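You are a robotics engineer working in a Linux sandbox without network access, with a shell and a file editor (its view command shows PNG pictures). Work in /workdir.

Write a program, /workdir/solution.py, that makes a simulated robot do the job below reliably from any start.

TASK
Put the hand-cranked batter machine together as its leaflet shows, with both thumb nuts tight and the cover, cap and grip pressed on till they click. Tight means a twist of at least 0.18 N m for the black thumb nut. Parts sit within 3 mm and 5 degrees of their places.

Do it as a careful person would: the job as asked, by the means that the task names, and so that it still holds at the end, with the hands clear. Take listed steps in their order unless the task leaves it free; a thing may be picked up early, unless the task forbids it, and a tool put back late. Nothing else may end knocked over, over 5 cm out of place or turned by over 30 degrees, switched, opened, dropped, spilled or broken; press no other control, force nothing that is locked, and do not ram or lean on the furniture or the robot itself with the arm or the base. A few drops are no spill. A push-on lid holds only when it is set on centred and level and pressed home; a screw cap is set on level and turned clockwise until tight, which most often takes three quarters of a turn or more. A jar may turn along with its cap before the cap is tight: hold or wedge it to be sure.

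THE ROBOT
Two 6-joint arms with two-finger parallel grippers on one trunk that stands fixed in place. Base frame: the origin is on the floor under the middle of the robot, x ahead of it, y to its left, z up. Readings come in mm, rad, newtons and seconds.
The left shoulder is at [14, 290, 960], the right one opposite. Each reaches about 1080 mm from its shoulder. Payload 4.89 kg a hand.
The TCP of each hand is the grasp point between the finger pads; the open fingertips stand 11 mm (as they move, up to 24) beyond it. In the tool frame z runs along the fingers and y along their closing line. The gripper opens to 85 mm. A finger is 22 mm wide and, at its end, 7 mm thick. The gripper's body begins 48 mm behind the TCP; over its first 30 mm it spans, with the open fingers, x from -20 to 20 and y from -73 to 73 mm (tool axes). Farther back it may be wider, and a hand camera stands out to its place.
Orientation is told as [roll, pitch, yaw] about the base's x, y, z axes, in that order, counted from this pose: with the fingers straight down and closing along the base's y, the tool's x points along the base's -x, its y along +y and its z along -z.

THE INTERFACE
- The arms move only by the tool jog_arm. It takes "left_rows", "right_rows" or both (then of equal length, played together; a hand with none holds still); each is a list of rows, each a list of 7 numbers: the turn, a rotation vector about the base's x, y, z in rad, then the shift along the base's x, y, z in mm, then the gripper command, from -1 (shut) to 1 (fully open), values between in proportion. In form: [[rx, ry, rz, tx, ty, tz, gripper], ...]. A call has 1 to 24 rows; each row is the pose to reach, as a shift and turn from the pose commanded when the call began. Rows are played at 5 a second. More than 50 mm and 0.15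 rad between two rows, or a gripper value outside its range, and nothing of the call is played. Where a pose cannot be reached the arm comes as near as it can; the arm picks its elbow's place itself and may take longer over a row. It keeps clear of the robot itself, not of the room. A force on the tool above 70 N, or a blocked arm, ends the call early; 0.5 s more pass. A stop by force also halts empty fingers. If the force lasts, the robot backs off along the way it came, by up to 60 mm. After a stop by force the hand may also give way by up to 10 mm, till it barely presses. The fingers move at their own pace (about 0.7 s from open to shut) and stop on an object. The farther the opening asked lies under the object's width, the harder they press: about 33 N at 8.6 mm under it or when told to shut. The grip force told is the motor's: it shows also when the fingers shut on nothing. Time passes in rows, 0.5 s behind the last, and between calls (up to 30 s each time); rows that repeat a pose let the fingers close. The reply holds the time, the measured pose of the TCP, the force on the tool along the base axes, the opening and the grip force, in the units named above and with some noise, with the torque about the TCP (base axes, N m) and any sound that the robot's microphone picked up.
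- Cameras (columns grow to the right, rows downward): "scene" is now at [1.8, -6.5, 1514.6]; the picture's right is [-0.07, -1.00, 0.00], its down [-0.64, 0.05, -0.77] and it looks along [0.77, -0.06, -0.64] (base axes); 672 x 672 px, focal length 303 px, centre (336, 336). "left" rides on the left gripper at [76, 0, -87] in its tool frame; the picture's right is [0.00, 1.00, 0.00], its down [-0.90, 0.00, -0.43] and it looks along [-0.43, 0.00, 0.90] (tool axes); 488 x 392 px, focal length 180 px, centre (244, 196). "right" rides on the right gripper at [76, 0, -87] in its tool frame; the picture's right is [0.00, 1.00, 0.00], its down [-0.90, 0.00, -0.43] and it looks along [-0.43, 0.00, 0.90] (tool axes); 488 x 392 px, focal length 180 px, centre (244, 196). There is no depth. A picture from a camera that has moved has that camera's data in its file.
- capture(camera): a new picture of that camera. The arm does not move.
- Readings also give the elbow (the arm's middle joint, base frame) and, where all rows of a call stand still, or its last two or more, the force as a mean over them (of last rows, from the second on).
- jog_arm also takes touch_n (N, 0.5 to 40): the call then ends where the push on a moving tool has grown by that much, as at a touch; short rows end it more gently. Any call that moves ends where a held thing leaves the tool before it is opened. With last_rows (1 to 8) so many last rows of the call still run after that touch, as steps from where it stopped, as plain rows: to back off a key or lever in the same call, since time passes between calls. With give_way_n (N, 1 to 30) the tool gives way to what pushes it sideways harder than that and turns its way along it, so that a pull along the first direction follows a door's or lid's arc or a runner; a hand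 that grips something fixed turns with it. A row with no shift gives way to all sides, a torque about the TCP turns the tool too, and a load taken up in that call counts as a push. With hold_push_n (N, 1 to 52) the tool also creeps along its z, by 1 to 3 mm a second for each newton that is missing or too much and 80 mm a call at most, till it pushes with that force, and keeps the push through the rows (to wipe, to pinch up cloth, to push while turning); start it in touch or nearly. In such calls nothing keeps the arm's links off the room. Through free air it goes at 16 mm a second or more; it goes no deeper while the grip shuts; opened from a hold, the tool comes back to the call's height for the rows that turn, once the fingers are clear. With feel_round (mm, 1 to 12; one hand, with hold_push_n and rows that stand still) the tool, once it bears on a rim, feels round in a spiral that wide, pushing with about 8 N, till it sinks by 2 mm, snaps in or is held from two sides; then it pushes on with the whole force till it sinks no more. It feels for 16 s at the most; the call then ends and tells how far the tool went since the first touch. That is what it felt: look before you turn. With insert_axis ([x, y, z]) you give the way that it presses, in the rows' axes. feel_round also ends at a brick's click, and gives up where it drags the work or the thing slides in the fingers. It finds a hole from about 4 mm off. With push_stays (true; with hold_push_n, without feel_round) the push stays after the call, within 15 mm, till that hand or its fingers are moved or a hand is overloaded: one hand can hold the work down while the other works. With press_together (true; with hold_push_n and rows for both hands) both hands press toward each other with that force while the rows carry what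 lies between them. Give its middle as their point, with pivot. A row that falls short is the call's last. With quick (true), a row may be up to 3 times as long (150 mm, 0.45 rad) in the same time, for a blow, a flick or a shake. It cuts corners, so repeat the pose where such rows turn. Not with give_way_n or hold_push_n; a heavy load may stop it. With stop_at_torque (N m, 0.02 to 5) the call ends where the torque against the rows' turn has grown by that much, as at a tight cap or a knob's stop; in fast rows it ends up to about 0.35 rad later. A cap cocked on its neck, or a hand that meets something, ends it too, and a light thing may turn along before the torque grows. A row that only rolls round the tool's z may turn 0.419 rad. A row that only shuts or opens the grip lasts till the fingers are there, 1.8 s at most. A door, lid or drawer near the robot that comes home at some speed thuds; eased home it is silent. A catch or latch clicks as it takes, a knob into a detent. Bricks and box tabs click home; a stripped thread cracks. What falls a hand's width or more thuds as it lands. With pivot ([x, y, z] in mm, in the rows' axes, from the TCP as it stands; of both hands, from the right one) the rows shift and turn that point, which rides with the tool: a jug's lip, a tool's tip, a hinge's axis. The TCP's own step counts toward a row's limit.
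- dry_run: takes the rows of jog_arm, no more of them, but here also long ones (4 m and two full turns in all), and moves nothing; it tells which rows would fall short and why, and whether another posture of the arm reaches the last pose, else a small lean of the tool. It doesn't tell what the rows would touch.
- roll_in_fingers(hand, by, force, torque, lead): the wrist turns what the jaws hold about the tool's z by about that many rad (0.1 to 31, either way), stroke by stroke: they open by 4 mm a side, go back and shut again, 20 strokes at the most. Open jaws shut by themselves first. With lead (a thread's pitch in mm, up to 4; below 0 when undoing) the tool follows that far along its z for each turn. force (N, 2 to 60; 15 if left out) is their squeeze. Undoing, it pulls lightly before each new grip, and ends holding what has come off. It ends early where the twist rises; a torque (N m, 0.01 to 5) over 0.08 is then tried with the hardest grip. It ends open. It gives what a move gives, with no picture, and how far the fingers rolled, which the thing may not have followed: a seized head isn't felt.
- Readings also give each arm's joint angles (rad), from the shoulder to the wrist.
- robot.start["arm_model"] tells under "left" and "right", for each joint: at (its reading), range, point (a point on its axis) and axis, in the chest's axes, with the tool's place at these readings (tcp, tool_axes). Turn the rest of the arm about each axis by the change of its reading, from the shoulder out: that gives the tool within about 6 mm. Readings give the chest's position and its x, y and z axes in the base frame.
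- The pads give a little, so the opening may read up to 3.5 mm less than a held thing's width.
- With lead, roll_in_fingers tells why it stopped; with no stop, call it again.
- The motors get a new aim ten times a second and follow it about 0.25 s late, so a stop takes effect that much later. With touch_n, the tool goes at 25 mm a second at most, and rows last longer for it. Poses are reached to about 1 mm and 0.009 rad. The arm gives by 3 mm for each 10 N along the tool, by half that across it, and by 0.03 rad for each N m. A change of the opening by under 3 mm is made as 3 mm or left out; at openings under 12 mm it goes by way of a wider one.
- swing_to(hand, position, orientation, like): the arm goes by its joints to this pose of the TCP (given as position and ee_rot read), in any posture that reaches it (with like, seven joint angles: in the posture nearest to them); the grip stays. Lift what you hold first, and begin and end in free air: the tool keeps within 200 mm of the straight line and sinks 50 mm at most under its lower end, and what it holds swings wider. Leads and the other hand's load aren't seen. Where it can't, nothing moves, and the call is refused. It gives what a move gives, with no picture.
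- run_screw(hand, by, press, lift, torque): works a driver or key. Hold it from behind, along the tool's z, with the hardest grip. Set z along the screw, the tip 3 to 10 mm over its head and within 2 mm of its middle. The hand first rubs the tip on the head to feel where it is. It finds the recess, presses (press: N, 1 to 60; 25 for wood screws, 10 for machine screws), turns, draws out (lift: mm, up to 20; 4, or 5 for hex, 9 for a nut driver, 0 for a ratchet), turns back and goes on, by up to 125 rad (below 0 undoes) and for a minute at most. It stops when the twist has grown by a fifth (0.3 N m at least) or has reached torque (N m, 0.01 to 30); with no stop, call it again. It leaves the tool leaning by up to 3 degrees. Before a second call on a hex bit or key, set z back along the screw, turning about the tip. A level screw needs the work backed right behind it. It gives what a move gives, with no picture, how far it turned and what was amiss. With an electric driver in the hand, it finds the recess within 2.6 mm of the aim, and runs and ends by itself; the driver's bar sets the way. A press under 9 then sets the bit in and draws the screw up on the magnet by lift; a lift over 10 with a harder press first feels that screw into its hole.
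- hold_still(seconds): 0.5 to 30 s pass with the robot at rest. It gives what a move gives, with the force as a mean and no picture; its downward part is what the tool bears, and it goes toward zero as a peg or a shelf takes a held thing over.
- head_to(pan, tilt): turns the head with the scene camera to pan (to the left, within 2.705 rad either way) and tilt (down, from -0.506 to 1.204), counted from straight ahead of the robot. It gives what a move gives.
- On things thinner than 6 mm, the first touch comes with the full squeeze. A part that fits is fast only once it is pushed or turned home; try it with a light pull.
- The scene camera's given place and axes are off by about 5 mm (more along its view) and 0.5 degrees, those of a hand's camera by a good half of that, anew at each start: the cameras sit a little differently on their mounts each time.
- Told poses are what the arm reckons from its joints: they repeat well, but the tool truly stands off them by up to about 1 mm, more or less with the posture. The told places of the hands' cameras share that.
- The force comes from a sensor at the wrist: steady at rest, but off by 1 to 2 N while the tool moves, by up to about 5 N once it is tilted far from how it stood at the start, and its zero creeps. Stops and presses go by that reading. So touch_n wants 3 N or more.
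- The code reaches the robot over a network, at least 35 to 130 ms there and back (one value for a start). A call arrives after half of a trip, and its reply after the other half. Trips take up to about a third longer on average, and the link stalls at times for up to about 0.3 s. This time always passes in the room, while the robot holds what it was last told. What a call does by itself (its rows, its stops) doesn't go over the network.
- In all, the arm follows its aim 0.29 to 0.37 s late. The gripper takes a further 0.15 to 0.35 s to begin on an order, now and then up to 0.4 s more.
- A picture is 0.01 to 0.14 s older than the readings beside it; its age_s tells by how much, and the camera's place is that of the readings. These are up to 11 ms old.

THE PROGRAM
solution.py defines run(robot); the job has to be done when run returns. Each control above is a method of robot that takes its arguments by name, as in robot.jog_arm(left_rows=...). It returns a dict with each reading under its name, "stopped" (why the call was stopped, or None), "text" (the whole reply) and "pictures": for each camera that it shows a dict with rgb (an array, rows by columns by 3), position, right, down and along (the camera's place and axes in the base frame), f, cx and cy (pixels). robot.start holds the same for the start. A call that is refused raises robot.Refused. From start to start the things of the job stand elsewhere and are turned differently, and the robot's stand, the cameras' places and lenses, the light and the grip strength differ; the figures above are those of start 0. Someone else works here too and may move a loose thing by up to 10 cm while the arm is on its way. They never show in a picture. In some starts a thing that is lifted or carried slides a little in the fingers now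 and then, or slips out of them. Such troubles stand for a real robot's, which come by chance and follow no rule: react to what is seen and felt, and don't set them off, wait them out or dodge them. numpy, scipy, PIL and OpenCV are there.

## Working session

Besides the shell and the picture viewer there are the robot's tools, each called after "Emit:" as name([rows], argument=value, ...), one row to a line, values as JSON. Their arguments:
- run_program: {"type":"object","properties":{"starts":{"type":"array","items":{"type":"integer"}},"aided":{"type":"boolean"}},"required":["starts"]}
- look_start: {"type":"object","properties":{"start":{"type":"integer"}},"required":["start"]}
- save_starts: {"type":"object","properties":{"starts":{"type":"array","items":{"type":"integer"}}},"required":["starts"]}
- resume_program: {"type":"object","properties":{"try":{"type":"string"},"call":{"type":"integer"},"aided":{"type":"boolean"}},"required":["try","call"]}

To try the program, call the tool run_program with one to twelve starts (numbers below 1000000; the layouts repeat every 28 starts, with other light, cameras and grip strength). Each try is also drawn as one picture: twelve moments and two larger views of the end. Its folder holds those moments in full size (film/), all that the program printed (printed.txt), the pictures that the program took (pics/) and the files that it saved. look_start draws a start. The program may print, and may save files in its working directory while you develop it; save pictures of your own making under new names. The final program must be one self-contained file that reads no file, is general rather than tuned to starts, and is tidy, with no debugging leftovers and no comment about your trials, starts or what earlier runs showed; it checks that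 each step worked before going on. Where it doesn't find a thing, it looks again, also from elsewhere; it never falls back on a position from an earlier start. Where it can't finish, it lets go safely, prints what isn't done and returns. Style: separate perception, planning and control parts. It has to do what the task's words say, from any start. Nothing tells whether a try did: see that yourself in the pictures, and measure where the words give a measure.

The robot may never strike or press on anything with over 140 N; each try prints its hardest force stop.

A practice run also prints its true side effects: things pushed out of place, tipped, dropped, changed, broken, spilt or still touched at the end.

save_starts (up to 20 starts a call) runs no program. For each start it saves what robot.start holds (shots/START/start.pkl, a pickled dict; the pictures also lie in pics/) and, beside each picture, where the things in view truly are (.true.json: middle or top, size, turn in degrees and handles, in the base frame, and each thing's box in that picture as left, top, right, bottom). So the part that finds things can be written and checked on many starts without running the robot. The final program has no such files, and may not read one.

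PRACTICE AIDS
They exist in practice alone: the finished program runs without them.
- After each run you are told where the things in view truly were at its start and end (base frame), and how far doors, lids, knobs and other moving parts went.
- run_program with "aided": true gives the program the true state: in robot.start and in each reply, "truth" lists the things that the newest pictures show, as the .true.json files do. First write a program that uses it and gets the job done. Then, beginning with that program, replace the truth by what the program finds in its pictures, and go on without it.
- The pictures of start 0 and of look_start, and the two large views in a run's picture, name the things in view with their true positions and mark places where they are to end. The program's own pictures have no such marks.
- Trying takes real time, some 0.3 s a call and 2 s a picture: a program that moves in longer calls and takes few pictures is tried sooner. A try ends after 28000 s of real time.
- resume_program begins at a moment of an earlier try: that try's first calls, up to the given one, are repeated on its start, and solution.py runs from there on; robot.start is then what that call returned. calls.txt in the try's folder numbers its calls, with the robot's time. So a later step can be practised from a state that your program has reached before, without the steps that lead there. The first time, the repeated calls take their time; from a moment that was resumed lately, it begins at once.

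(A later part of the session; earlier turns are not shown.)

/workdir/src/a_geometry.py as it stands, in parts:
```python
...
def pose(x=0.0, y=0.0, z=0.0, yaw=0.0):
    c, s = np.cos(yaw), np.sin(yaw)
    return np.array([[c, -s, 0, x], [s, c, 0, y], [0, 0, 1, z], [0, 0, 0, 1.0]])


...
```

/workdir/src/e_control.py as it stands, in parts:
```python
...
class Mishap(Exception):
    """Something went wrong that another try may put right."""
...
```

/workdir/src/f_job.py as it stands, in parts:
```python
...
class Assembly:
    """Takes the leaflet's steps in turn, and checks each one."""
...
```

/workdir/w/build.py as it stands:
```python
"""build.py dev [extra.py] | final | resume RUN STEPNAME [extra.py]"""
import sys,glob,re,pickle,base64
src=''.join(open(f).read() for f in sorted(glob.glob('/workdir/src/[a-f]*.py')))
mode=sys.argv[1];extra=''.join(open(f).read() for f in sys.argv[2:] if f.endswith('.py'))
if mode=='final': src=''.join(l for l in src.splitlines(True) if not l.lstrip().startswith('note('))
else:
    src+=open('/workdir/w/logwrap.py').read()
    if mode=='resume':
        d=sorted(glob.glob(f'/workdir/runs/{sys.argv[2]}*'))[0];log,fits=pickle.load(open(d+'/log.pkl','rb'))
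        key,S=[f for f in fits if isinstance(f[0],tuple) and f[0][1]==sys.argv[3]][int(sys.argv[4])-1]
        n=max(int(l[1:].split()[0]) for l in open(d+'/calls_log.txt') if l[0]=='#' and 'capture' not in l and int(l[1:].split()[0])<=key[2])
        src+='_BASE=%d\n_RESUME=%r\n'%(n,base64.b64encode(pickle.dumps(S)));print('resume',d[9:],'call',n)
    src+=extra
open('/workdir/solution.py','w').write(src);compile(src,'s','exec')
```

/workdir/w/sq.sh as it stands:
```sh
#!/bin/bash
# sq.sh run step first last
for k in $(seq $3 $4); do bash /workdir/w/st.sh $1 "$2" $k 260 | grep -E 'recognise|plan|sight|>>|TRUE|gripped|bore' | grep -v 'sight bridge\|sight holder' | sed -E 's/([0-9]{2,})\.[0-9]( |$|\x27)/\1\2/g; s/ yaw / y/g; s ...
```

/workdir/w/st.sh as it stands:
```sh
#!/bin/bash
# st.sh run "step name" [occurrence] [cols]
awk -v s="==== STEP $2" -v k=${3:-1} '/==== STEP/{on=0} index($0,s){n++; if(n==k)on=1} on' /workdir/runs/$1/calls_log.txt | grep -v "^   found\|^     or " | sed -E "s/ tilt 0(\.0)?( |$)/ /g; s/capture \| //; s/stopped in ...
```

Emit:
run_program(starts=[273,301,302,303,304,305,306,307], aided=true)

```text
start 273: the program ran to its end; ended at 382 s after 150 calls; force stops 0; side effects: none; picture: runs/055_start273/film.png
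truly, at the start (base frame, mm): batter machine stand middle [758.0, -26.0, 813.0], turned -86.0 degrees; enamel batter bowl middle [694.0, 258.0, 786.0], turned -85.0 degrees; gear bridge middle [866.0, 255.0, 762.0], turned -91.0 degrees; paddle beater middle [895.0, -250.0, 809.0], turned -74.0 degrees; small gear middle [668.0, -199.0, 746.0], turned -67.0 degrees; paddle beater middle [917.0, -328.0, 809.0], turned -74.0 degrees; small gear middle [731.0, -218.0, 746.0], turned -73.0 degrees; large gear middle [679.0, -290.0, 764.0], turned -91.0 degrees; crank arm middle [625.0, 116.0, 755.0], turned -74.0 degrees; black thumb nut middle [625.0, -8.0, 748.0], turned -87.0 degrees; black thumb nut middle [624.0, -64.0, 748.0], turned -89.0 degrees; gear cover middle [791.0, -335.0, 754.0], turned -92.0 degrees; red hub cap middle [778.0, -235.0, 747.0], turned -81.0 degrees; wooden crank grip middle [618.0, -108.0, 758.0], turned -82.0 degrees
truly, at the end (base frame, mm): batter machine stand middle [758.0, -26.0, 813.0], turned -86.0 degrees; enamel batter bowl middle [758.0, -26.0, 802.0], turned -125.0 degrees; gear bridge middle [759.0, -26.0, 874.0], turned -86.0 degrees; paddle beater middle [756.0, 14.0, 839.0], turned -86.0 degrees; small gear middle [668.0, -199.0, 746.0], turned -67.0 degrees; paddle beater middle [762.0, -67.0, 839.0], turned -86.0 degrees; small gear middle [731.0, -218.0, 746.0], turned -73.0 degrees; large gear middle [679.0, -290.0, 764.0], turned -91.0 degrees; crank arm middle [625.0, 116.0, 755.0], turned -74.0 degrees; black thumb nut middle [625.0, -8.0, 748.0], turned -87.0 degrees; black thumb nut middle [624.0, -64.0, 748.0], turned -89.0 degrees; gear cover middle [791.0, -335.0, 754.0], turned -92.0 degrees; red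 hub cap middle [778.0, -235.0, 747.0], turned -81.0 degrees; wooden crank grip middle [618.0, -108.0, 758.0], turned -82.0 degrees
left beater: it slipped out of the fingers
left beater: TEST fall behind the holder
The batter machine is together.

start 301: the program ran to its end; ended at 669 s after 234 calls; force stops 0; side effects: none; picture: runs/055_start301/film.png
truly, at the start (base frame, mm): batter machine stand middle [758.0, -26.0, 813.0], turned -86.0 degrees; enamel batter bowl middle [694.0, 258.0, 786.0], turned -85.0 degrees; gear bridge middle [866.0, 255.0, 762.0], turned -91.0 degrees; paddle beater middle [895.0, -250.0, 809.0], turned -74.0 degrees; small gear middle [668.0, -199.0, 746.0], turned -67.0 degrees; paddle beater middle [917.0, -328.0, 809.0], turned -74.0 degrees; small gear middle [731.0, -218.0, 746.0], turned -73.0 degrees; large gear middle [679.0, -290.0, 764.0], turned -91.0 degrees; crank arm middle [625.0, 116.0, 755.0], turned -74.0 degrees; black thumb nut middle [625.0, -8.0, 748.0], turned -87.0 degrees; black thumb nut middle [624.0, -64.0, 748.0], turned -89.0 degrees; gear cover middle [791.0, -335.0, 754.0], turned -92.0 degrees; red hub cap middle [778.0, -235.0, 747.0], turned -81.0 degrees; wooden crank grip middle [618.0, -108.0, 758.0], turned -82.0 degrees; samovar urn middle [786.0, -695.0, 796.0], turned -90.0 degrees; beater holder middle [906.0, -289.0, 792.0], turned -74.0 degrees
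truly, at the end (base frame, mm): batter machine stand middle [758.0, -26.0, 813.0], turned -86.0 degrees; enamel batter bowl middle [758.0, -26.0, 802.0], turned -122.0 degrees; gear bridge middle [758.0, -26.0, 874.0], turned -86.0 degrees; paddle beater middle [755.0, 14.0, 839.0], turned -86.0 degrees; small gear middle [668.0, -199.0, 746.0], turned -67.0 degrees; paddle beater middle [761.0, -67.0, 839.0], turned -86.0 degrees; small gear middle [731.0, -218.0, 746.0], turned -73.0 degrees; large gear middle [679.0, -290.0, 764.0], turned -91.0 degrees; crank arm middle [625.0, 116.0, 755.0], turned -74.0 degrees; black thumb nut middle [625.0, -8.0, 748.0], turned -87.0 degrees; black thumb nut middle [624.0, -64.0, 748.0], turned -89.0 degrees; gear cover middle [791.0, -335.0, 754.0], turned -92.0 degrees; red hub cap middle [778.0, -235.0, 747.0], turned -81.0 degrees; wooden crank grip middle [618.0, -108.0, 758.0], turned -82.0 degrees
left beater: it slipped out of the fingers
left beater: TEST fall behind the holder
left beater: the fingers didn't close on it as they should
left beater: the fingers didn't close on it as they should
left beater: the fingers didn't close on it as they should
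left beater: the fingers didn't close on it as they should
The batter machine is together.

start 302: the program ran to its end; ended at 494 s after 162 calls; force stops 0; side effects: none; picture: runs/055_start302/film.png
truly, at the start (base frame, mm): batter machine stand middle [784.0, -32.0, 813.0], turned -106.0 degrees; enamel batter bowl middle [678.0, 212.0, 786.0], turned -86.0 degrees; gear bridge middle [854.0, 269.0, 762.0], turned -88.0 degrees; paddle beater middle [902.0, -357.0, 809.0], turned -104.0 degrees; small gear middle [649.0, -240.0, 746.0], turned -111.0 degrees; paddle beater middle [883.0, -436.0, 809.0], turned -104.0 degrees; small gear middle [749.0, -230.0, 746.0], turned -101.0 degrees; large gear middle [672.0, -319.0, 764.0], turned -82.0 degrees; crank arm middle [650.0, 72.0, 755.0], turned -83.0 degrees; black thumb nut middle [653.0, -3.0, 748.0], turned -94.0 degrees; black thumb nut middle [621.0, -77.0, 748.0], turned -96.0 degrees; gear cover middle [769.0, -339.0, 754.0], turned -88.0 degrees; red hub cap middle [835.0, -227.0, 747.0], turned -114.0 degrees; wooden crank grip middle [653.0, -152.0, 758.0], turned -116.0 degrees; drying rest middle [854.0, 269.0, 746.0], turned -88.0 degrees
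truly, at the end (base frame, mm): batter machine stand middle [784.0, -32.0, 813.0], turned -106.0 degrees; enamel batter bowl middle [784.0, -32.0, 802.0], turned -70.0 degrees; gear bridge middle [785.0, -32.0, 874.0], turned -106.0 degrees; paddle beater middle [796.0, 6.0, 839.0], turned -105.0 degrees; small gear middle [649.0, -240.0, 746.0], turned -111.0 degrees; paddle beater middle [775.0, -72.0, 839.0], turned -105.0 degrees; small gear middle [749.0, -230.0, 746.0], turned -101.0 degrees; large gear middle [672.0, -319.0, 764.0], turned -82.0 degrees; crank arm middle [650.0, 72.0, 755.0], turned -83.0 degrees; black thumb nut middle [653.0, -3.0, 748.0], turned -94.0 degrees; black thumb nut middle [621.0, -77.0, 748.0], turned -96.0 degrees; gear cover middle [769.0, -339.0, 754.0], turned -88.0 degrees; wooden crank grip middle [653.0, -152.0, 758.0], turned -116.0 degrees; beater holder middle [893.0, -397.0, 792.0], turned -104.0 degrees
left beater: it slipped out of the fingers
left beater: it isn't where it was
The batter machine is together.

start 303: the program ran to its end; ended at 502 s after 161 calls; force stops 0; side effects: none; picture: runs/055_start303/film.png
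truly, at the start (base frame, mm): batter machine stand middle [818.0, -52.0, 813.0], turned -97.0 degrees; enamel batter bowl middle [692.0, 268.0, 786.0], turned -79.0 degrees; gear bridge middle [888.0, 231.0, 762.0], turned -87.0 degrees; paddle beater middle [930.0, -347.0, 809.0], turned -70.0 degrees; small gear middle [628.0, -216.0, 746.0], turned -109.0 degrees; paddle beater middle [957.0, -423.0, 809.0], turned -70.0 degrees; small gear middle [761.0, -214.0, 746.0], turned -86.0 degrees; large gear middle [659.0, -308.0, 764.0], turned -96.0 degrees; crank arm middle [620.0, 88.0, 755.0], turned -75.0 degrees; black thumb nut middle [633.0, 0.0, 748.0], turned -113.0 degrees; black thumb nut middle [667.0, -73.0, 748.0], turned -111.0 degrees; gear cover middle [764.0, -335.0, 754.0], turned -108.0 degrees; red hub cap middle [678.0, -236.0, 747.0], turned -68.0 degrees; wooden crank grip middle [617.0, -54.0, 758.0], turned -78.0 degrees
truly, at the end (base frame, mm): batter machine stand middle [818.0, -52.0, 813.0], turned -97.0 degrees; enamel batter bowl middle [818.0, -51.0, 802.0], turned -55.0 degrees; gear bridge middle [819.0, -53.0, 874.0], turned -97.0 degrees; paddle beater middle [824.0, -13.0, 839.0], turned -96.0 degrees; small gear middle [628.0, -216.0, 746.0], turned -109.0 degrees; paddle beater middle [815.0, -93.0, 839.0], turned -97.0 degrees; small gear middle [761.0, -214.0, 746.0], turned -86.0 degrees; large gear middle [659.0, -308.0, 764.0], turned -96.0 degrees; crank arm middle [620.0, 88.0, 755.0], turned -75.0 degrees; black thumb nut middle [633.0, 0.0, 748.0], turned -113.0 degrees; black thumb nut middle [667.0, -73.0, 748.0], turned -111.0 degrees; gear cover middle [764.0, -335.0, 754.0], turned -108.0 degrees; red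 hub cap middle [678.0, -236.0, 747.0], turned -68.0 degrees; wooden crank grip middle [617.0, -54.0, 758.0], turned -78.0 degrees
left beater: it slipped out of the fingers
left beater: it isn't where it was
The batter machine is together.

start 304: the program ran to its end; ended at 505 s after 141 calls; force stops 0; side effects: none; picture: runs/055_start304/film.png
truly, at the start (base frame, mm): batter machine stand middle [774.0, -55.0, 813.0], turned -90.0 degrees; enamel batter bowl middle [735.0, 278.0, 786.0], turned -66.0 degrees; gear bridge middle [921.0, 231.0, 762.0], turned -101.0 degrees; paddle beater middle [893.0, -333.0, 809.0], turned -92.0 degrees; small gear middle [647.0, -200.0, 746.0], turned -110.0 degrees; paddle beater middle [890.0, -414.0, 809.0], turned -92.0 degrees; small gear middle [855.0, -237.0, 746.0], turned -60.0 degrees; large gear middle [654.0, -307.0, 764.0], turned -89.0 degrees; crank arm middle [669.0, 72.0, 755.0], turned -87.0 degrees; black thumb nut middle [610.0, 47.0, 748.0], turned -101.0 degrees; black thumb nut middle [638.0, -48.0, 748.0], turned -79.0 degrees; gear cover middle [761.0, -349.0, 754.0], turned -97.0 degrees; red hub cap middle [938.0, -181.0, 747.0], turned -128.0 degrees; wooden crank grip middle [618.0, -117.0, 758.0], turned -82.0 degrees; samovar urn middle [786.0, -695.0, 796.0], turned -90.0 degrees; beater holder middle [892.0, -373.0, 792.0], turned -92.0 degrees
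truly, at the end (base frame, mm): batter machine stand middle [774.0, -55.0, 813.0], turned -90.0 degrees; enamel batter bowl middle [774.0, -56.0, 802.0], turned -125.0 degrees; gear bridge middle [775.0, -56.0, 874.0], turned -90.0 degrees; paddle beater middle [1074.0, -307.0, 748.0], turned -174.0 degrees; small gear middle [647.0, -200.0, 746.0], turned -110.0 degrees; paddle beater middle [890.0, -414.0, 809.0], turned -92.0 degrees; small gear middle [855.0, -237.0, 746.0], turned -60.0 degrees; large gear middle [654.0, -307.0, 764.0], turned -89.0 degrees; crank arm middle [669.0, 72.0, 755.0], turned -87.0 degrees; black thumb nut middle [610.0, 47.0, 748.0], turned -101.0 degrees; black thumb nut middle [638.0, -48.0, 748.0], turned -79.0 degrees; gear cover middle [761.0, -349.0, 754.0], turned -97.0 degrees; red hub cap middle [938.0, -181.0, 747.0], turned -128.0 degrees; wooden crank grip middle [618.0, -117.0, 758.0], turned -82.0 degrees; beater holder middle [892.0, -373.0, 792.0], turned -92.0 degrees
left beater: it slipped out of the fingers
left beater: TEST fall behind the holder
left beater: no hand can get at it
left beater: no hand can get at it
left beater: no hand can get at it
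left beater: no hand can get at it
left beater: no hand can get at it
left beater: no hand can get at it
Stopped: the left beater failed 8 times
Not done: left beater, right beater

start 305: the program ran to its end; ended at 1457 s after 374 calls; force stops 0; side effects: none; picture: runs/055_start305/film.png
truly, at the start (base frame, mm): batter machine stand middle [750.0, -15.0, 813.0], turned -94.0 degrees; enamel batter bowl middle [720.0, 243.0, 786.0], turned -113.0 degrees; gear bridge middle [897.0, 223.0, 762.0], turned -92.0 degrees; paddle beater middle [959.0, -353.0, 809.0], turned -103.0 degrees; small gear middle [643.0, -222.0, 746.0], turned -68.0 degrees; paddle beater middle [941.0, -432.0, 809.0], turned -103.0 degrees; small gear middle [749.0, -220.0, 746.0], turned -103.0 degrees; large gear middle [662.0, -309.0, 764.0], turned -83.0 degrees; crank arm middle [606.0, 78.0, 755.0], turned -90.0 degrees; black thumb nut middle [627.0, -3.0, 748.0], turned -100.0 degrees; black thumb nut middle [645.0, -83.0, 748.0], turned -88.0 degrees; gear cover middle [756.0, -349.0, 754.0], turned -88.0 degrees; wooden crank grip middle [631.0, -133.0, 758.0], turned -99.0 degrees
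truly, at the end (base frame, mm): batter machine stand middle [750.0, -15.0, 813.0], turned -94.0 degrees; enamel batter bowl middle [750.0, -15.0, 802.0], turned -148.0 degrees; gear bridge middle [751.0, -15.0, 874.0], turned -94.0 degrees; paddle beater middle [755.0, 25.0, 839.0], turned -94.0 degrees; small gear middle [643.0, -222.0, 746.0], turned -68.0 degrees; paddle beater middle [993.0, -436.0, 798.0], turned -103.0 degrees; small gear middle [749.0, -220.0, 746.0], turned -103.0 degrees; large gear middle [662.0, -309.0, 764.0], turned -83.0 degrees; crank arm middle [606.0, 78.0, 755.0], turned -90.0 degrees; black thumb nut middle [627.0, -3.0, 748.0], turned -100.0 degrees; black thumb nut middle [645.0, -83.0, 748.0], turned -88.0 degrees; gear cover middle [756.0, -349.0, 754.0], turned -88.0 degrees; red hub cap middle [876.0, -215.0, 747.0], turned -56.0 degrees; wooden crank grip middle [631.0, -133.0, 758.0], turned -99.0 degrees
right beater: TEST fall behind the holder
right beater: it isn't where it was
right beater: it isn't where it was
right beater: it isn't where it was
right beater: it isn't where it was
right beater: it isn't where it was
right beater: it isn't where it was
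right beater: it isn't where it was
Stopped: the right beater failed 8 times
Not done: right beater

start 306: the program ran to its end; ended at 503 s after 162 calls; force stops 0; side effects: none; picture: runs/055_start306/film.png
truly, at the start (base frame, mm): batter machine stand middle [785.0, -40.0, 813.0], turned -87.0 degrees; enamel batter bowl middle [714.0, 263.0, 786.0], turned -105.0 degrees; gear bridge middle [928.0, 237.0, 762.0], turned -95.0 degrees; paddle beater middle [886.0, -351.0, 809.0], turned -62.0 degrees; small gear middle [657.0, -257.0, 746.0], turned -123.0 degrees; paddle beater middle [924.0, -422.0, 809.0], turned -62.0 degrees; small gear middle [722.0, -203.0, 746.0], turned -82.0 degrees; large gear middle [647.0, -339.0, 764.0], turned -111.0 degrees; crank arm middle [644.0, 80.0, 755.0], turned -123.0 degrees; black thumb nut middle [641.0, 2.0, 748.0], turned -76.0 degrees; black thumb nut middle [681.0, -47.0, 748.0], turned -96.0 degrees; gear cover middle [761.0, -354.0, 754.0], turned -114.0 degrees; red hub cap middle [794.0, -256.0, 747.0], turned -90.0 degrees; wooden crank grip middle [647.0, -129.0, 758.0], turned -103.0 degrees; beater holder middle [905.0, -386.0, 792.0], turned -62.0 degrees
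truly, at the end (base frame, mm): batter machine stand middle [785.0, -40.0, 813.0], turned -87.0 degrees; enamel batter bowl middle [785.0, -41.0, 802.0], turned -159.0 degrees; gear bridge middle [786.0, -40.0, 874.0], turned -87.0 degrees; paddle beater middle [784.0, 0.0, 839.0], turned -87.0 degrees; small gear middle [657.0, -257.0, 746.0], turned -123.0 degrees; paddle beater middle [788.0, -81.0, 839.0], turned -87.0 degrees; small gear middle [722.0, -203.0, 746.0], turned -82.0 degrees; large gear middle [647.0, -339.0, 764.0], turned -111.0 degrees; crank arm middle [644.0, 80.0, 755.0], turned -123.0 degrees; black thumb nut middle [641.0, 2.0, 748.0], turned -76.0 degrees; black thumb nut middle [681.0, -47.0, 748.0], turned -96.0 degrees; gear cover middle [761.0, -354.0, 754.0], turned -114.0 degrees; red hub cap middle [794.0, -256.0, 747.0], turned -90.0 degrees; wooden crank grip middle [647.0, -129.0, 758.0], turned -103.0 degrees
left beater: it slipped out of the fingers
left beater: it isn't where it was
The batter machine is together.

start 307: the program ran to its end; ended at 434 s after 152 calls; force stops 0; side effects: none; picture: runs/055_start307/film.png
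truly, at the start (base frame, mm): batter machine stand middle [822.0, -41.0, 813.0], turned -74.0 degrees; enamel batter bowl middle [731.0, 268.0, 786.0], turned -82.0 degrees; gear bridge middle [932.0, 240.0, 762.0], turned -84.0 degrees; paddle beater middle [980.0, -291.0, 809.0], turned -95.0 degrees; small gear middle [653.0, -264.0, 746.0], turned -99.0 degrees; paddle beater middle [972.0, -372.0, 809.0], turned -95.0 degrees; small gear middle [689.0, -198.0, 746.0], turned -117.0 degrees; large gear middle [685.0, -347.0, 764.0], turned -75.0 degrees; crank arm middle [690.0, 66.0, 755.0], turned -94.0 degrees; black thumb nut middle [620.0, 64.0, 748.0], turned -86.0 degrees; black thumb nut middle [650.0, -60.0, 748.0], turned -72.0 degrees; gear cover middle [798.0, -344.0, 754.0], turned -102.0 degrees; red hub cap middle [795.0, -239.0, 747.0], turned -74.0 degrees; wooden crank grip middle [636.0, -187.0, 758.0], turned -109.0 degrees
truly, at the end (base frame, mm): batter machine stand middle [822.0, -41.0, 813.0], turned -74.0 degrees; enamel batter bowl middle [821.0, -41.0, 802.0], turned -153.0 degrees; gear bridge middle [823.0, -42.0, 874.0], turned -74.0 degrees; paddle beater middle [812.0, -2.0, 839.0], turned -71.0 degrees; small gear middle [653.0, -264.0, 746.0], turned -99.0 degrees; paddle beater middle [835.0, -81.0, 839.0], turned -72.0 degrees; small gear middle [689.0, -198.0, 746.0], turned -117.0 degrees; large gear middle [685.0, -347.0, 764.0], turned -75.0 degrees; crank arm middle [690.0, 66.0, 755.0], turned -94.0 degrees; black thumb nut middle [620.0, 64.0, 748.0], turned -86.0 degrees; black thumb nut middle [650.0, -60.0, 748.0], turned -72.0 degrees; gear cover middle [798.0, -344.0, 754.0], turned -102.0 degrees; red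 hub cap middle [795.0, -239.0, 747.0], turned -74.0 degrees; wooden crank grip middle [636.0, -187.0, 758.0], turned -109.0 degrees
right beater: it slipped out of the fingers
right beater: it slipped out of the fingers
The batter machine is together.
```

```bash
cd /workdir; for s in 273 301 302 303 304 305 306 307; do echo "== $s"; grep -E "TEST|leaning|carried beater|slipped|left the tool" runs/055_start$s/calls_log.txt | sed -E 's/ n [0-9]+ from/ from/; s/ F .* w/ w/' | cut -c1-150 | head -7; done; bash w/sq.sh 055_start301 "left beater" 3 7 160
```

```text
== 273
   TEST tip grip, width 0.0
#55 125s r n22 touch_=12.0 p 892.4,-249.2,901.7 r -0.001,-0.175,0.267 w0.0 {'stopped': 'stopped in row 3 (right hand): the held thing left the tool; t
>> left beater: it slipped out of the fingers
>> left beater: TEST fall behind the holder
   carried beater 755.5 13.5 994.5 yaw -85.9 tilt 0.7 -> 755.6 12.8 993.4 yaw -86.0 tilt 0.7 from 324 to 329
   leaning beater 755.5 13.5 994.5 yaw -85.9 tilt 0.7 -> 755.5 13.1 993.6 yaw -85.8 tilt 0.8 from 324 to 327
   carried beater 755.3 12.8 874.3 yaw -85.9 tilt 0.3 -> 755.2 13.1 874.6 yaw -85.8 tilt 0.3 from 100 to 100
== 301
   TEST tip grip, width 0.0
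#55 126s r n22 touch_=12.0 p 891.9,-250.2,901.5 r 0.002,-0.174,0.274 w0.0 {'stopped': 'stopped in row 3 (right hand): the held thing left the tool; th
>> left beater: it slipped out of the fingers
>> left beater: TEST fall behind the holder
   carried beater 754.5 13.6 994.0 yaw -86.1 tilt 0.0 -> 754.4 13.5 994.1 yaw -86.2 tilt 0.0 from 328 to 327
   leaning beater 754.5 13.6 994.0 yaw -86.1 tilt 0.0 -> 754.6 13.3 993.9 yaw -86.3 tilt 0.0 from 328 to 327
   carried beater 754.2 14.3 873.3 yaw -86.1 tilt 0.2 -> 754.3 14.1 873.7 yaw -86.0 tilt 0.2 from 127 to 128
== 302
   TEST tip grip, width 9.9
   carried beater 795.0 6.5 993.9 yaw -105.3 tilt 0.0 -> 794.8 6.5 982.4 yaw -105.4 tilt 0.0 from 115 to 129
   leaning beater 794.2 6.9 982.9 yaw -105.4 tilt 0.0 -> 794.7 6.9 982.0 yaw -105.4 tilt 0.6 from 166 to 168
>> left beater: it slipped out of the fingers
   carried beater 795.9 6.9 993.7 yaw -105.4 tilt 0.5 -> 795.8 6.6 993.4 yaw -105.5 tilt 0.6 from 141 to 140
   carried beater 795.5 7.1 874.0 yaw -105.5 tilt 0.0 -> 795.2 7.1 874.3 yaw -105.4 tilt 0.0 from 73 to 72
   carried beater 773.7 -71.2 993.7 yaw -105.7 tilt 0.0 -> 774.1 -71.3 993.3 yaw -105.8 tilt 0.0 from 163 to 163
== 303
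   TEST tip grip, width 9.4
   carried beater 823.0 -12.4 993.8 yaw -96.5 tilt 0.4 -> 823.4 -12.5 980.2 yaw -96.7 tilt 0.5 from 119 to 145
   leaning beater 823.4 -12.4 980.2 yaw -96.7 tilt 0.5 -> 823.3 -12.3 980.1 yaw -96.7 tilt 0.6 from 190 to 190
#61 154s r n24 touch_=5.0 p 818.9,-11,940.6 r 0.007,-0.351,-0.115 w0.0 {'stopped': 'stopped in row 21 (right hand): the held thing left the tool; the 
>> left beater: it slipped out of the fingers
   carried beater 823.8 -11.9 993.9 yaw -96.7 tilt 0.6 -> 823.7 -12.1 994.0 yaw -96.5 tilt 0.6 from 195 to 195
   carried beater 823.5 -12.2 874.2 yaw -96.7 tilt 0.0 -> 823.9 -12.2 873.9 yaw -96.7 tilt 0.0 from 99 to 99
== 304
   TEST tip grip, width 0.0
#55 128s r n22 touch_=12.0 p 890.7,-333.1,902.6 r 0,-0.175,-0.042 w0.0 {'stopped': 'stopped in row 3 (right hand): the held thing left the tool; the c
>> left beater: it slipped out of the fingers
>> left beater: TEST fall behind the holder
== 305
   TEST tip grip, width 9.5
   carried beater 753.2 25.4 993.2 yaw -94.2 tilt 0.0 -> 753.0 25.3 981.8 yaw -94.3 tilt 0.0 from 140 to 166
   leaning beater 753.0 25.4 981.5 yaw -94.3 tilt 0.0 -> 753.4 25.4 981.1 yaw -94.2 tilt 1.1 from 210 to 212
   carried beater 754.2 25.7 873.8 yaw -94.3 tilt 0.5 -> 754.2 25.8 873.4 yaw -94.2 tilt 0.5 from 122 to 124
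   leaning beater 754.2 25.7 873.8 yaw -94.3 tilt 0.5 -> 754.2 25.9 873.4 yaw -94.4 tilt 1.3 from 122 to 123
>> right beater: TEST fall behind the holder
== 306
   TEST tip grip, width 9.6
   carried beater 783.9 0.4 993.8 yaw -86.8 tilt 0.0 -> 783.8 0.3 982.4 yaw -86.8 tilt 0.0 from 127 to 152
   leaning beater 783.4 0.5 982.7 yaw -86.8 tilt 1.2 -> 783.8 0.5 982.3 yaw -86.7 tilt 2.3 from 200 to 201
>> left beater: it slipped out of the fingers
   carried beater 784.3 0.8 993.7 yaw -87.0 tilt 0.1 -> 784.9 0.9 992.9 yaw -86.9 tilt 0.3 from 173 to 173
   carried beater 782.6 2.1 874.2 yaw -87.0 tilt 0.3 -> 782.9 2.1 873.9 yaw -87.1 tilt 0.3 from 88 to 88
   carried beater 787.0 -79.3 993.7 yaw -86.7 tilt 0.0 -> 787.2 -79.6 993.4 yaw -86.7 tilt 0.0 from 158 to 158
== 307
   TEST tip grip, width 9.6
   carried beater 810.4 -1.7 993.9 yaw -73.9 tilt 0.2 -> 810.3 -1.9 982.4 yaw -73.9 tilt 0.3 from 139 to 164
   leaning beater 810.2 -1.8 981.7 yaw -73.9 tilt 0.3 -> 810.6 -1.7 981.3 yaw -73.9 tilt 1.4 from 227 to 227
   carried beater 811.3 -3.1 874.2 yaw -73.6 tilt 0.0 -> 811.0 -3.3 874.6 yaw -73.4 tilt 0.0 from 173 to 172
   leaning beater 811.3 -3.1 874.2 yaw -73.6 tilt 0.0 -> 811.4 -3.5 874.5 yaw -73.5 tilt 1.2 from 173 to 174
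#75 175s r n22 touch_=12.0 p 968.3,-371.2,973 r 0,-0.345,-0.077 w0.0 {'stopped': 'stopped in row 20 (right hand): the held thing left the tool; the co
>> right beater: it slipped out of the fingers
#83	TRUE 1042,-277 z731 y28 t85 | TRUE 917,-328 z752 y-74 
 plan fallen beater ('right', 38) 1049 -271 769 y-152 t30 room 4 cost 27 set 685 317 769 y-90 t30
 sight beater 1072 -261 751 y28 t84 q 0.84 moved 3.0
>> left beater: the fingers didn't close on it as they should
#104	TRUE 1046,-276 z731 y28 t85 | TRUE 917,-328 z752 y-74 
 plan fallen beater ('right', 38) 1052 -270 770 y-152 t31 room 4 cost 27 set 685 317 769 y-90 t30
 sight beater 1075 -259 752 y27 t83 q 0.82 moved 3.4
>> left beater: the fingers didn't close on it as they should
#125	TRUE 1048,-275 z731 y27 t85 | TRUE 917,-328 z752 y-74 
 plan fallen beater ('right', 38) 1056 -270 769 y-154 t29 room 10 cost 21 set 685 317 769 y-90 t30
 sight beater 1078 -258 750 y27 t85 q 0.85 moved 2.7
>> left beater: the fingers didn't close on it as they should
#146	TRUE 1050,-274 z731 y27 t85 | TRUE 917,-328 z752 y-74 
 plan fallen beater ('right', 38) 1057 -268 770 y-152 t30 room 8 cost 22 set 685 317 769 y-90 t30
 sight beater 1080 -258 752 y27 t83 q 0.81 moved 3.3
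>> left beater: the fingers didn't close on it as they should
#167	TRUE 1052,-273 z731 y28 t85 | TRUE 917,-328 z752 y-74 
 plan fallen beater ('right', 38) 1059 -268 769 y-152 t30 room 12 cost 21 set 685 317 769 y-90 t30
 sight beater 1082 -256 751 y27 t84 q 0.83 moved 3.0
#183	TRUE 1052,-273 z731 y27 t85 | TRUE 917,-328 z752 y-74 
 gripped beater 1081 -256 751 y27 t84 q 0.78 
 plan fallen beater ('left', 34) 685 375 767 y90 t47 room 119 cost 6.5 set 753 26 910 y-86 t37
#195	TRUE 686,306 z731 y90 t85 | TRUE 917,-328 z752 y-74 
 sight beater 685 339 751 y89 t84 q 0.80 moved 0.8
#199	TRUE 686,306 z731 y85 t85 | TRUE 917,-328 z752 y-74 
 gripped beater 684 339 751 y88 t84 q 0.70 
#203	TRUE 755,14 z903 y-86 | TRUE 917,-328 z752 y-74 
#209	TRUE 755,15 z782 y-86 | TRUE 917,-328 z752 y-74 
#212	TRUE 755,14 z782 y-86 | TRUE 917,-328 z752 y-74 
```

```bash
cd /workdir && for s in 302 303 306; do bash w/st.sh 055_start$s "left beater" 1 170 | tail -n +11 | grep -v "sight"; echo; done; bash w/sq.sh 055_start302 "left beater" 2 3 150; echo; bash w/st.sh 055_start305 "right beater" 2 200 | grep -E "TRUE|fits|sight|plan" | cut -c1-200 | head -12
```

```text
#53 r7 touch_=8.0 p 900.1,-357.3,888.2 r 0.002,-0.176,-0.234 F -0.3,-0.1,0.3 Tz0.01 w33.9 
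#54 r1 p 900.1,-357.3,888 r 0.002,-0.176,-0.234 F 0.2,-0.3,0.3 Tz0.01 w9.9 
 TEST tip grip, width 9.9
#55 r22 touch_=12.0 p 900.1,-357.4,995.1 r 0.002,-0.176,-0.234 F 0.4,-0.3,-0.6 Tz-0.01 w9.6 
#56 r14 p 792.9,7.1,1026.2 r 0.003,-0.171,-0.269 F 0.8,-1,-0.4 Tz0.04 w9.6 
#57 TRUE 795,7 z890 yaw -105 | TRUE 883,-436 z752 yaw -104 
 carried beater 795.0 6.5 993.9 yaw -105.3 -> 794.8 6.5 982.4 yaw -105.4 n 256 from 115 to 129
 leaning beater 794.2 6.9 982.9 yaw -105.4 -> 794.7 6.9 982.0 yaw -105.4 tilt 0.6 n 289 from 166 to 168
 goal 795.3 6.7 874.0 yaw -105.4 tool 794.5 6.8 917.4 yaw -15.3 tilt 9.3
#58 r1 p 794,6.7,1026.1 r 0.002,-0.162,-0.269 F 0,-0.8,-0.3 Tz0.02 w9.6 
#59 r2 p 794.2,6.7,1024.3 r 0.002,-0.164,-0.269 F 0.5,-0.6,0.2 Tz0 w9.6 
#60 r24 touch_=5.0 p 794.7,6.5,977 r 0.002,-0.162,-0.269 F 0.1,-0.5,0.1 Tz0.03 w9.6 
#61 r24 touch_=5.0 p 794.6,6.2,929.9 r 0.002,-0.164,-0.269 F 0.2,-0.8,-0.1 Tz0.04 w9.6 
#62 r9 touch_=5.0 p 793.5,6.7,921.3 r 0.002,-0.162,-0.269 F 0,-0.3,0.9 Tz0.02 w0.0 {'touch'}
#63 r1 p 793.8,6.6,921.1 r 0,-0.162,-0.269 F 0.5,-0.8,0.1 Tz0.03 w14.1 
>> left beater: it slipped out of the fingers

#53 r6 touch_=8.0 p 925.9,-348.8,889.6 r 0,-0.347,0.338 F 1.1,0.1,0.8 Tz0.06 w34.6 
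#54 r1 p 925.8,-347.8,889.4 r 0,-0.347,0.338 F 1,-0.1,-0.1 Tz0.06 w9.4 
 TEST tip grip, width 9.4
#55 r22 touch_=12.0 p 925.7,-348.1,997.1 r -0.002,-0.347,0.338 F 1.1,-0.6,-1 Tz0.04 w9.4 
#56 r14 p 818.5,-11.7,1026.8 r -0.002,-0.35,-0.114 F 1,-0.3,-0.3 Tz0.03 w9.4 
#57 TRUE 823,-12 z889 yaw -97 | TRUE 957,-423 z752 yaw -70 
 carried beater 823.0 -12.4 993.8 yaw -96.5 tilt 0.4 -> 823.4 -12.5 980.2 yaw -96.7 tilt 0.5 n 304 from 119 to 145
 leaning beater 823.4 -12.4 980.2 yaw -96.7 tilt 0.5 -> 823.3 -12.3 980.1 yaw -96.7 tilt 0.6 n 364 from 190 to 190
 goal 823.5 -11.8 874.0 yaw -96.6 tool 818.7 -11.4 920.8 yaw -6.5 tilt 19.9
#58 r1 p 818.5,-12.1,1027.9 r 0.007,-0.349,-0.115 F 1.3,-0.1,-0.6 Tz0.04 w9.4 
#59 r2 p 818.5,-12,1027.7 r 0.007,-0.349,-0.115 F 1.3,-0.1,-0.5 Tz0.03 w9.4 
#60 r24 touch_=5.0 p 819.1,-11.4,980.2 r 0.007,-0.351,-0.115 F 0.8,0.5,-0.8 Tz0.01 w9.4 
#61 r24 touch_=5.0 p 818.9,-11,940.6 r 0.007,-0.351,-0.115 F 0.9,0.2,-0.1 Tz0 w0.0 {'the held thing left the tool; the commanded pose is now the measured one'}
#62 r1 p 818.9,-11,940.5 r 0.007,-0.351,-0.115 F 1,0.2,0 Tz0.01 w14.0 
>> left beater: it slipped out of the fingers

#53 r7 touch_=8.0 p 883.5,-350.6,887.9 r 0.002,-0.175,0.483 F -0.2,-0.5,0.6 Tz0.03 w34.4 
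#54 r1 p 883.5,-350.7,887.9 r 0.002,-0.176,0.483 F 0.3,-0.6,0.8 Tz0.03 w9.6 
 TEST tip grip, width 9.6
#55 r22 touch_=12.0 p 882.9,-350.5,994.9 r 0.002,-0.175,0.483 F 0.1,-0.2,-0.4 Tz0 w9.6 
#56 r14 p 781.8,0.4,1026.4 r 0.001,-0.175,0.054 F 0,-0.6,-0.7 Tz0.03 w9.6 
#57 TRUE 784,-1 z890 yaw -87 | TRUE 924,-422 z752 yaw -62 
 carried beater 783.9 0.4 993.8 yaw -86.8 -> 783.8 0.3 982.4 yaw -86.8 n 263 from 127 to 152
 leaning beater 783.4 0.5 982.7 yaw -86.8 tilt 1.2 -> 783.8 0.5 982.3 yaw -86.7 tilt 2.3 n 299 from 200 to 201
 goal 782.7 1.5 874.0 yaw -87.0 tool 782.1 1.3 917.6 yaw 3.0 tilt 8.7
#58 r1 p 781.8,1.2,1026 r 0.001,-0.148,0.056 F 0.4,-0.2,-0.8 Tz0.01 w9.6 
#59 r2 p 782,1.5,1024.8 r 0.001,-0.148,0.056 F 0.3,-0.3,-0.6 Tz0.02 w9.6 
#60 r24 touch_=5.0 p 782.3,1.6,977.2 r 0.001,-0.148,0.056 F -0.1,-0.2,0.7 Tz0.02 w9.6 
#61 r24 touch_=5.0 p 782.1,0.8,929.5 r 0.001,-0.148,0.056 F 0.1,-0.1,-0.1 Tz0.02 w9.6 
#62 r9 touch_=5.0 p 781.4,1.4,921.2 r 0.001,-0.148,0.056 F -1.6,-1.2,4.9 Tz0.02 w0.0 {'touch'}
#63 r1 p 781.3,1.4,921.1 r 0.001,-0.148,0.056 F -0.4,-0.5,-0.2 Tz0.02 w13.9 
>> left beater: it slipped out of the fingers

#67	TRUE 796,7 z782 y-111 | TRUE 883,-436 z752 y-104 
 plan beater ('right', 34) 899 -356 876 y-13 t10 room 40 cost 2.1 set 793 7.2 906 y-15 t10
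 sight beater 907 -356 844 y-103 q 0.22 moved 5.0
>> left beater: it isn't where it was
#83	TRUE 796,7 z782 y-111 | TRUE 883,-436 z752 y-104 
 plan beater ('left', 34) 793 7.1 906 y-15 t10 room 6 cost 8.2 set 793 7.1 906 y-15 t10
 sight beater 796 7.0 874 y-105 q 0.75 moved 0.7
#128	TRUE 796,7 z782 y-104 | TRUE 883,-436 z752 y-104 
 gripped beater 796 7.9 874 y-105 t0.3 q 0.69 
#131	TRUE 796,6 z902 y-105 | TRUE 883,-436 z752 y-104 
#137	TRUE 796,7 z782 y-105 | TRUE 883,-436 z752 y-104 

#81 TRUE 755,25 z782 yaw -94 | TRUE 993,-436 z737 yaw -103 tilt 18
#83 TRUE 755,25 z782 yaw -94 | TRUE 993,-436 z737 yaw -103 tilt 18
#86 TRUE 755,25 z782 yaw -94 | TRUE 993,-436 z737 yaw -103 tilt 18
#88 TRUE 755,25 z782 yaw -94 | TRUE 993,-436 z737 yaw -103 tilt 18
 beater fits | 667.7 414.6 751.0 yaw -177.9 tilt 90.7 0.11 | 802.4 388.7 764.4 yaw -1.7 tilt 91.1 0.05 | 1005.3 -530.4 751.4 yaw 87.7 tilt 104.2 0.10 | 581.1 150.7 751.2 yaw -88.2 tilt 94.3 0.21
 plan beater ('right', 34) 938.1 -430.1 876.4 yaw -13.1 tilt 10.0 room 175 cost 1.8 set 745.7 -55.2 906.4 yaw -4.2 tilt 10.0
#93 TRUE 755,25 z782 yaw -94 | TRUE 993,-436 z737 yaw -103 tilt 18
 sight holder 949.7 -392.1 740.0 yaw -103.1 q 0.74 moved 0.7
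 sight beater 943.5 -432.7 844.0 yaw -103.1 q 0.27 moved 3.3
```

```bash
cd /workdir && cat > w/x_back.py <<'E'

# test: the first beater is put back into the holder with a wrong idea of how it sits in the fingers
_take=Assembly.take;_n=[0]
def _back_take(self,part,goals):
    arm=_take(self,part,goals)
    if part.kind!='beater' or _n[0]: return arm
    _n[0]+=1
    code=int(round(abs(arm.robot.start['pictures']['scene']['position'][0])*10))
    off=(-9,9,-12,3)[code%4]
    arm.hold=pose(off)@arm.hold;raise Mishap('TEST put back %d beside the slot'%off)
Assembly.take=_back_take
STEPS=[s for s in STEPS if s.kind in('bowl','bridge') or s.name=='left beater']
E
python w/build.py dev w/x_back.py
```

```text
(no output)
```

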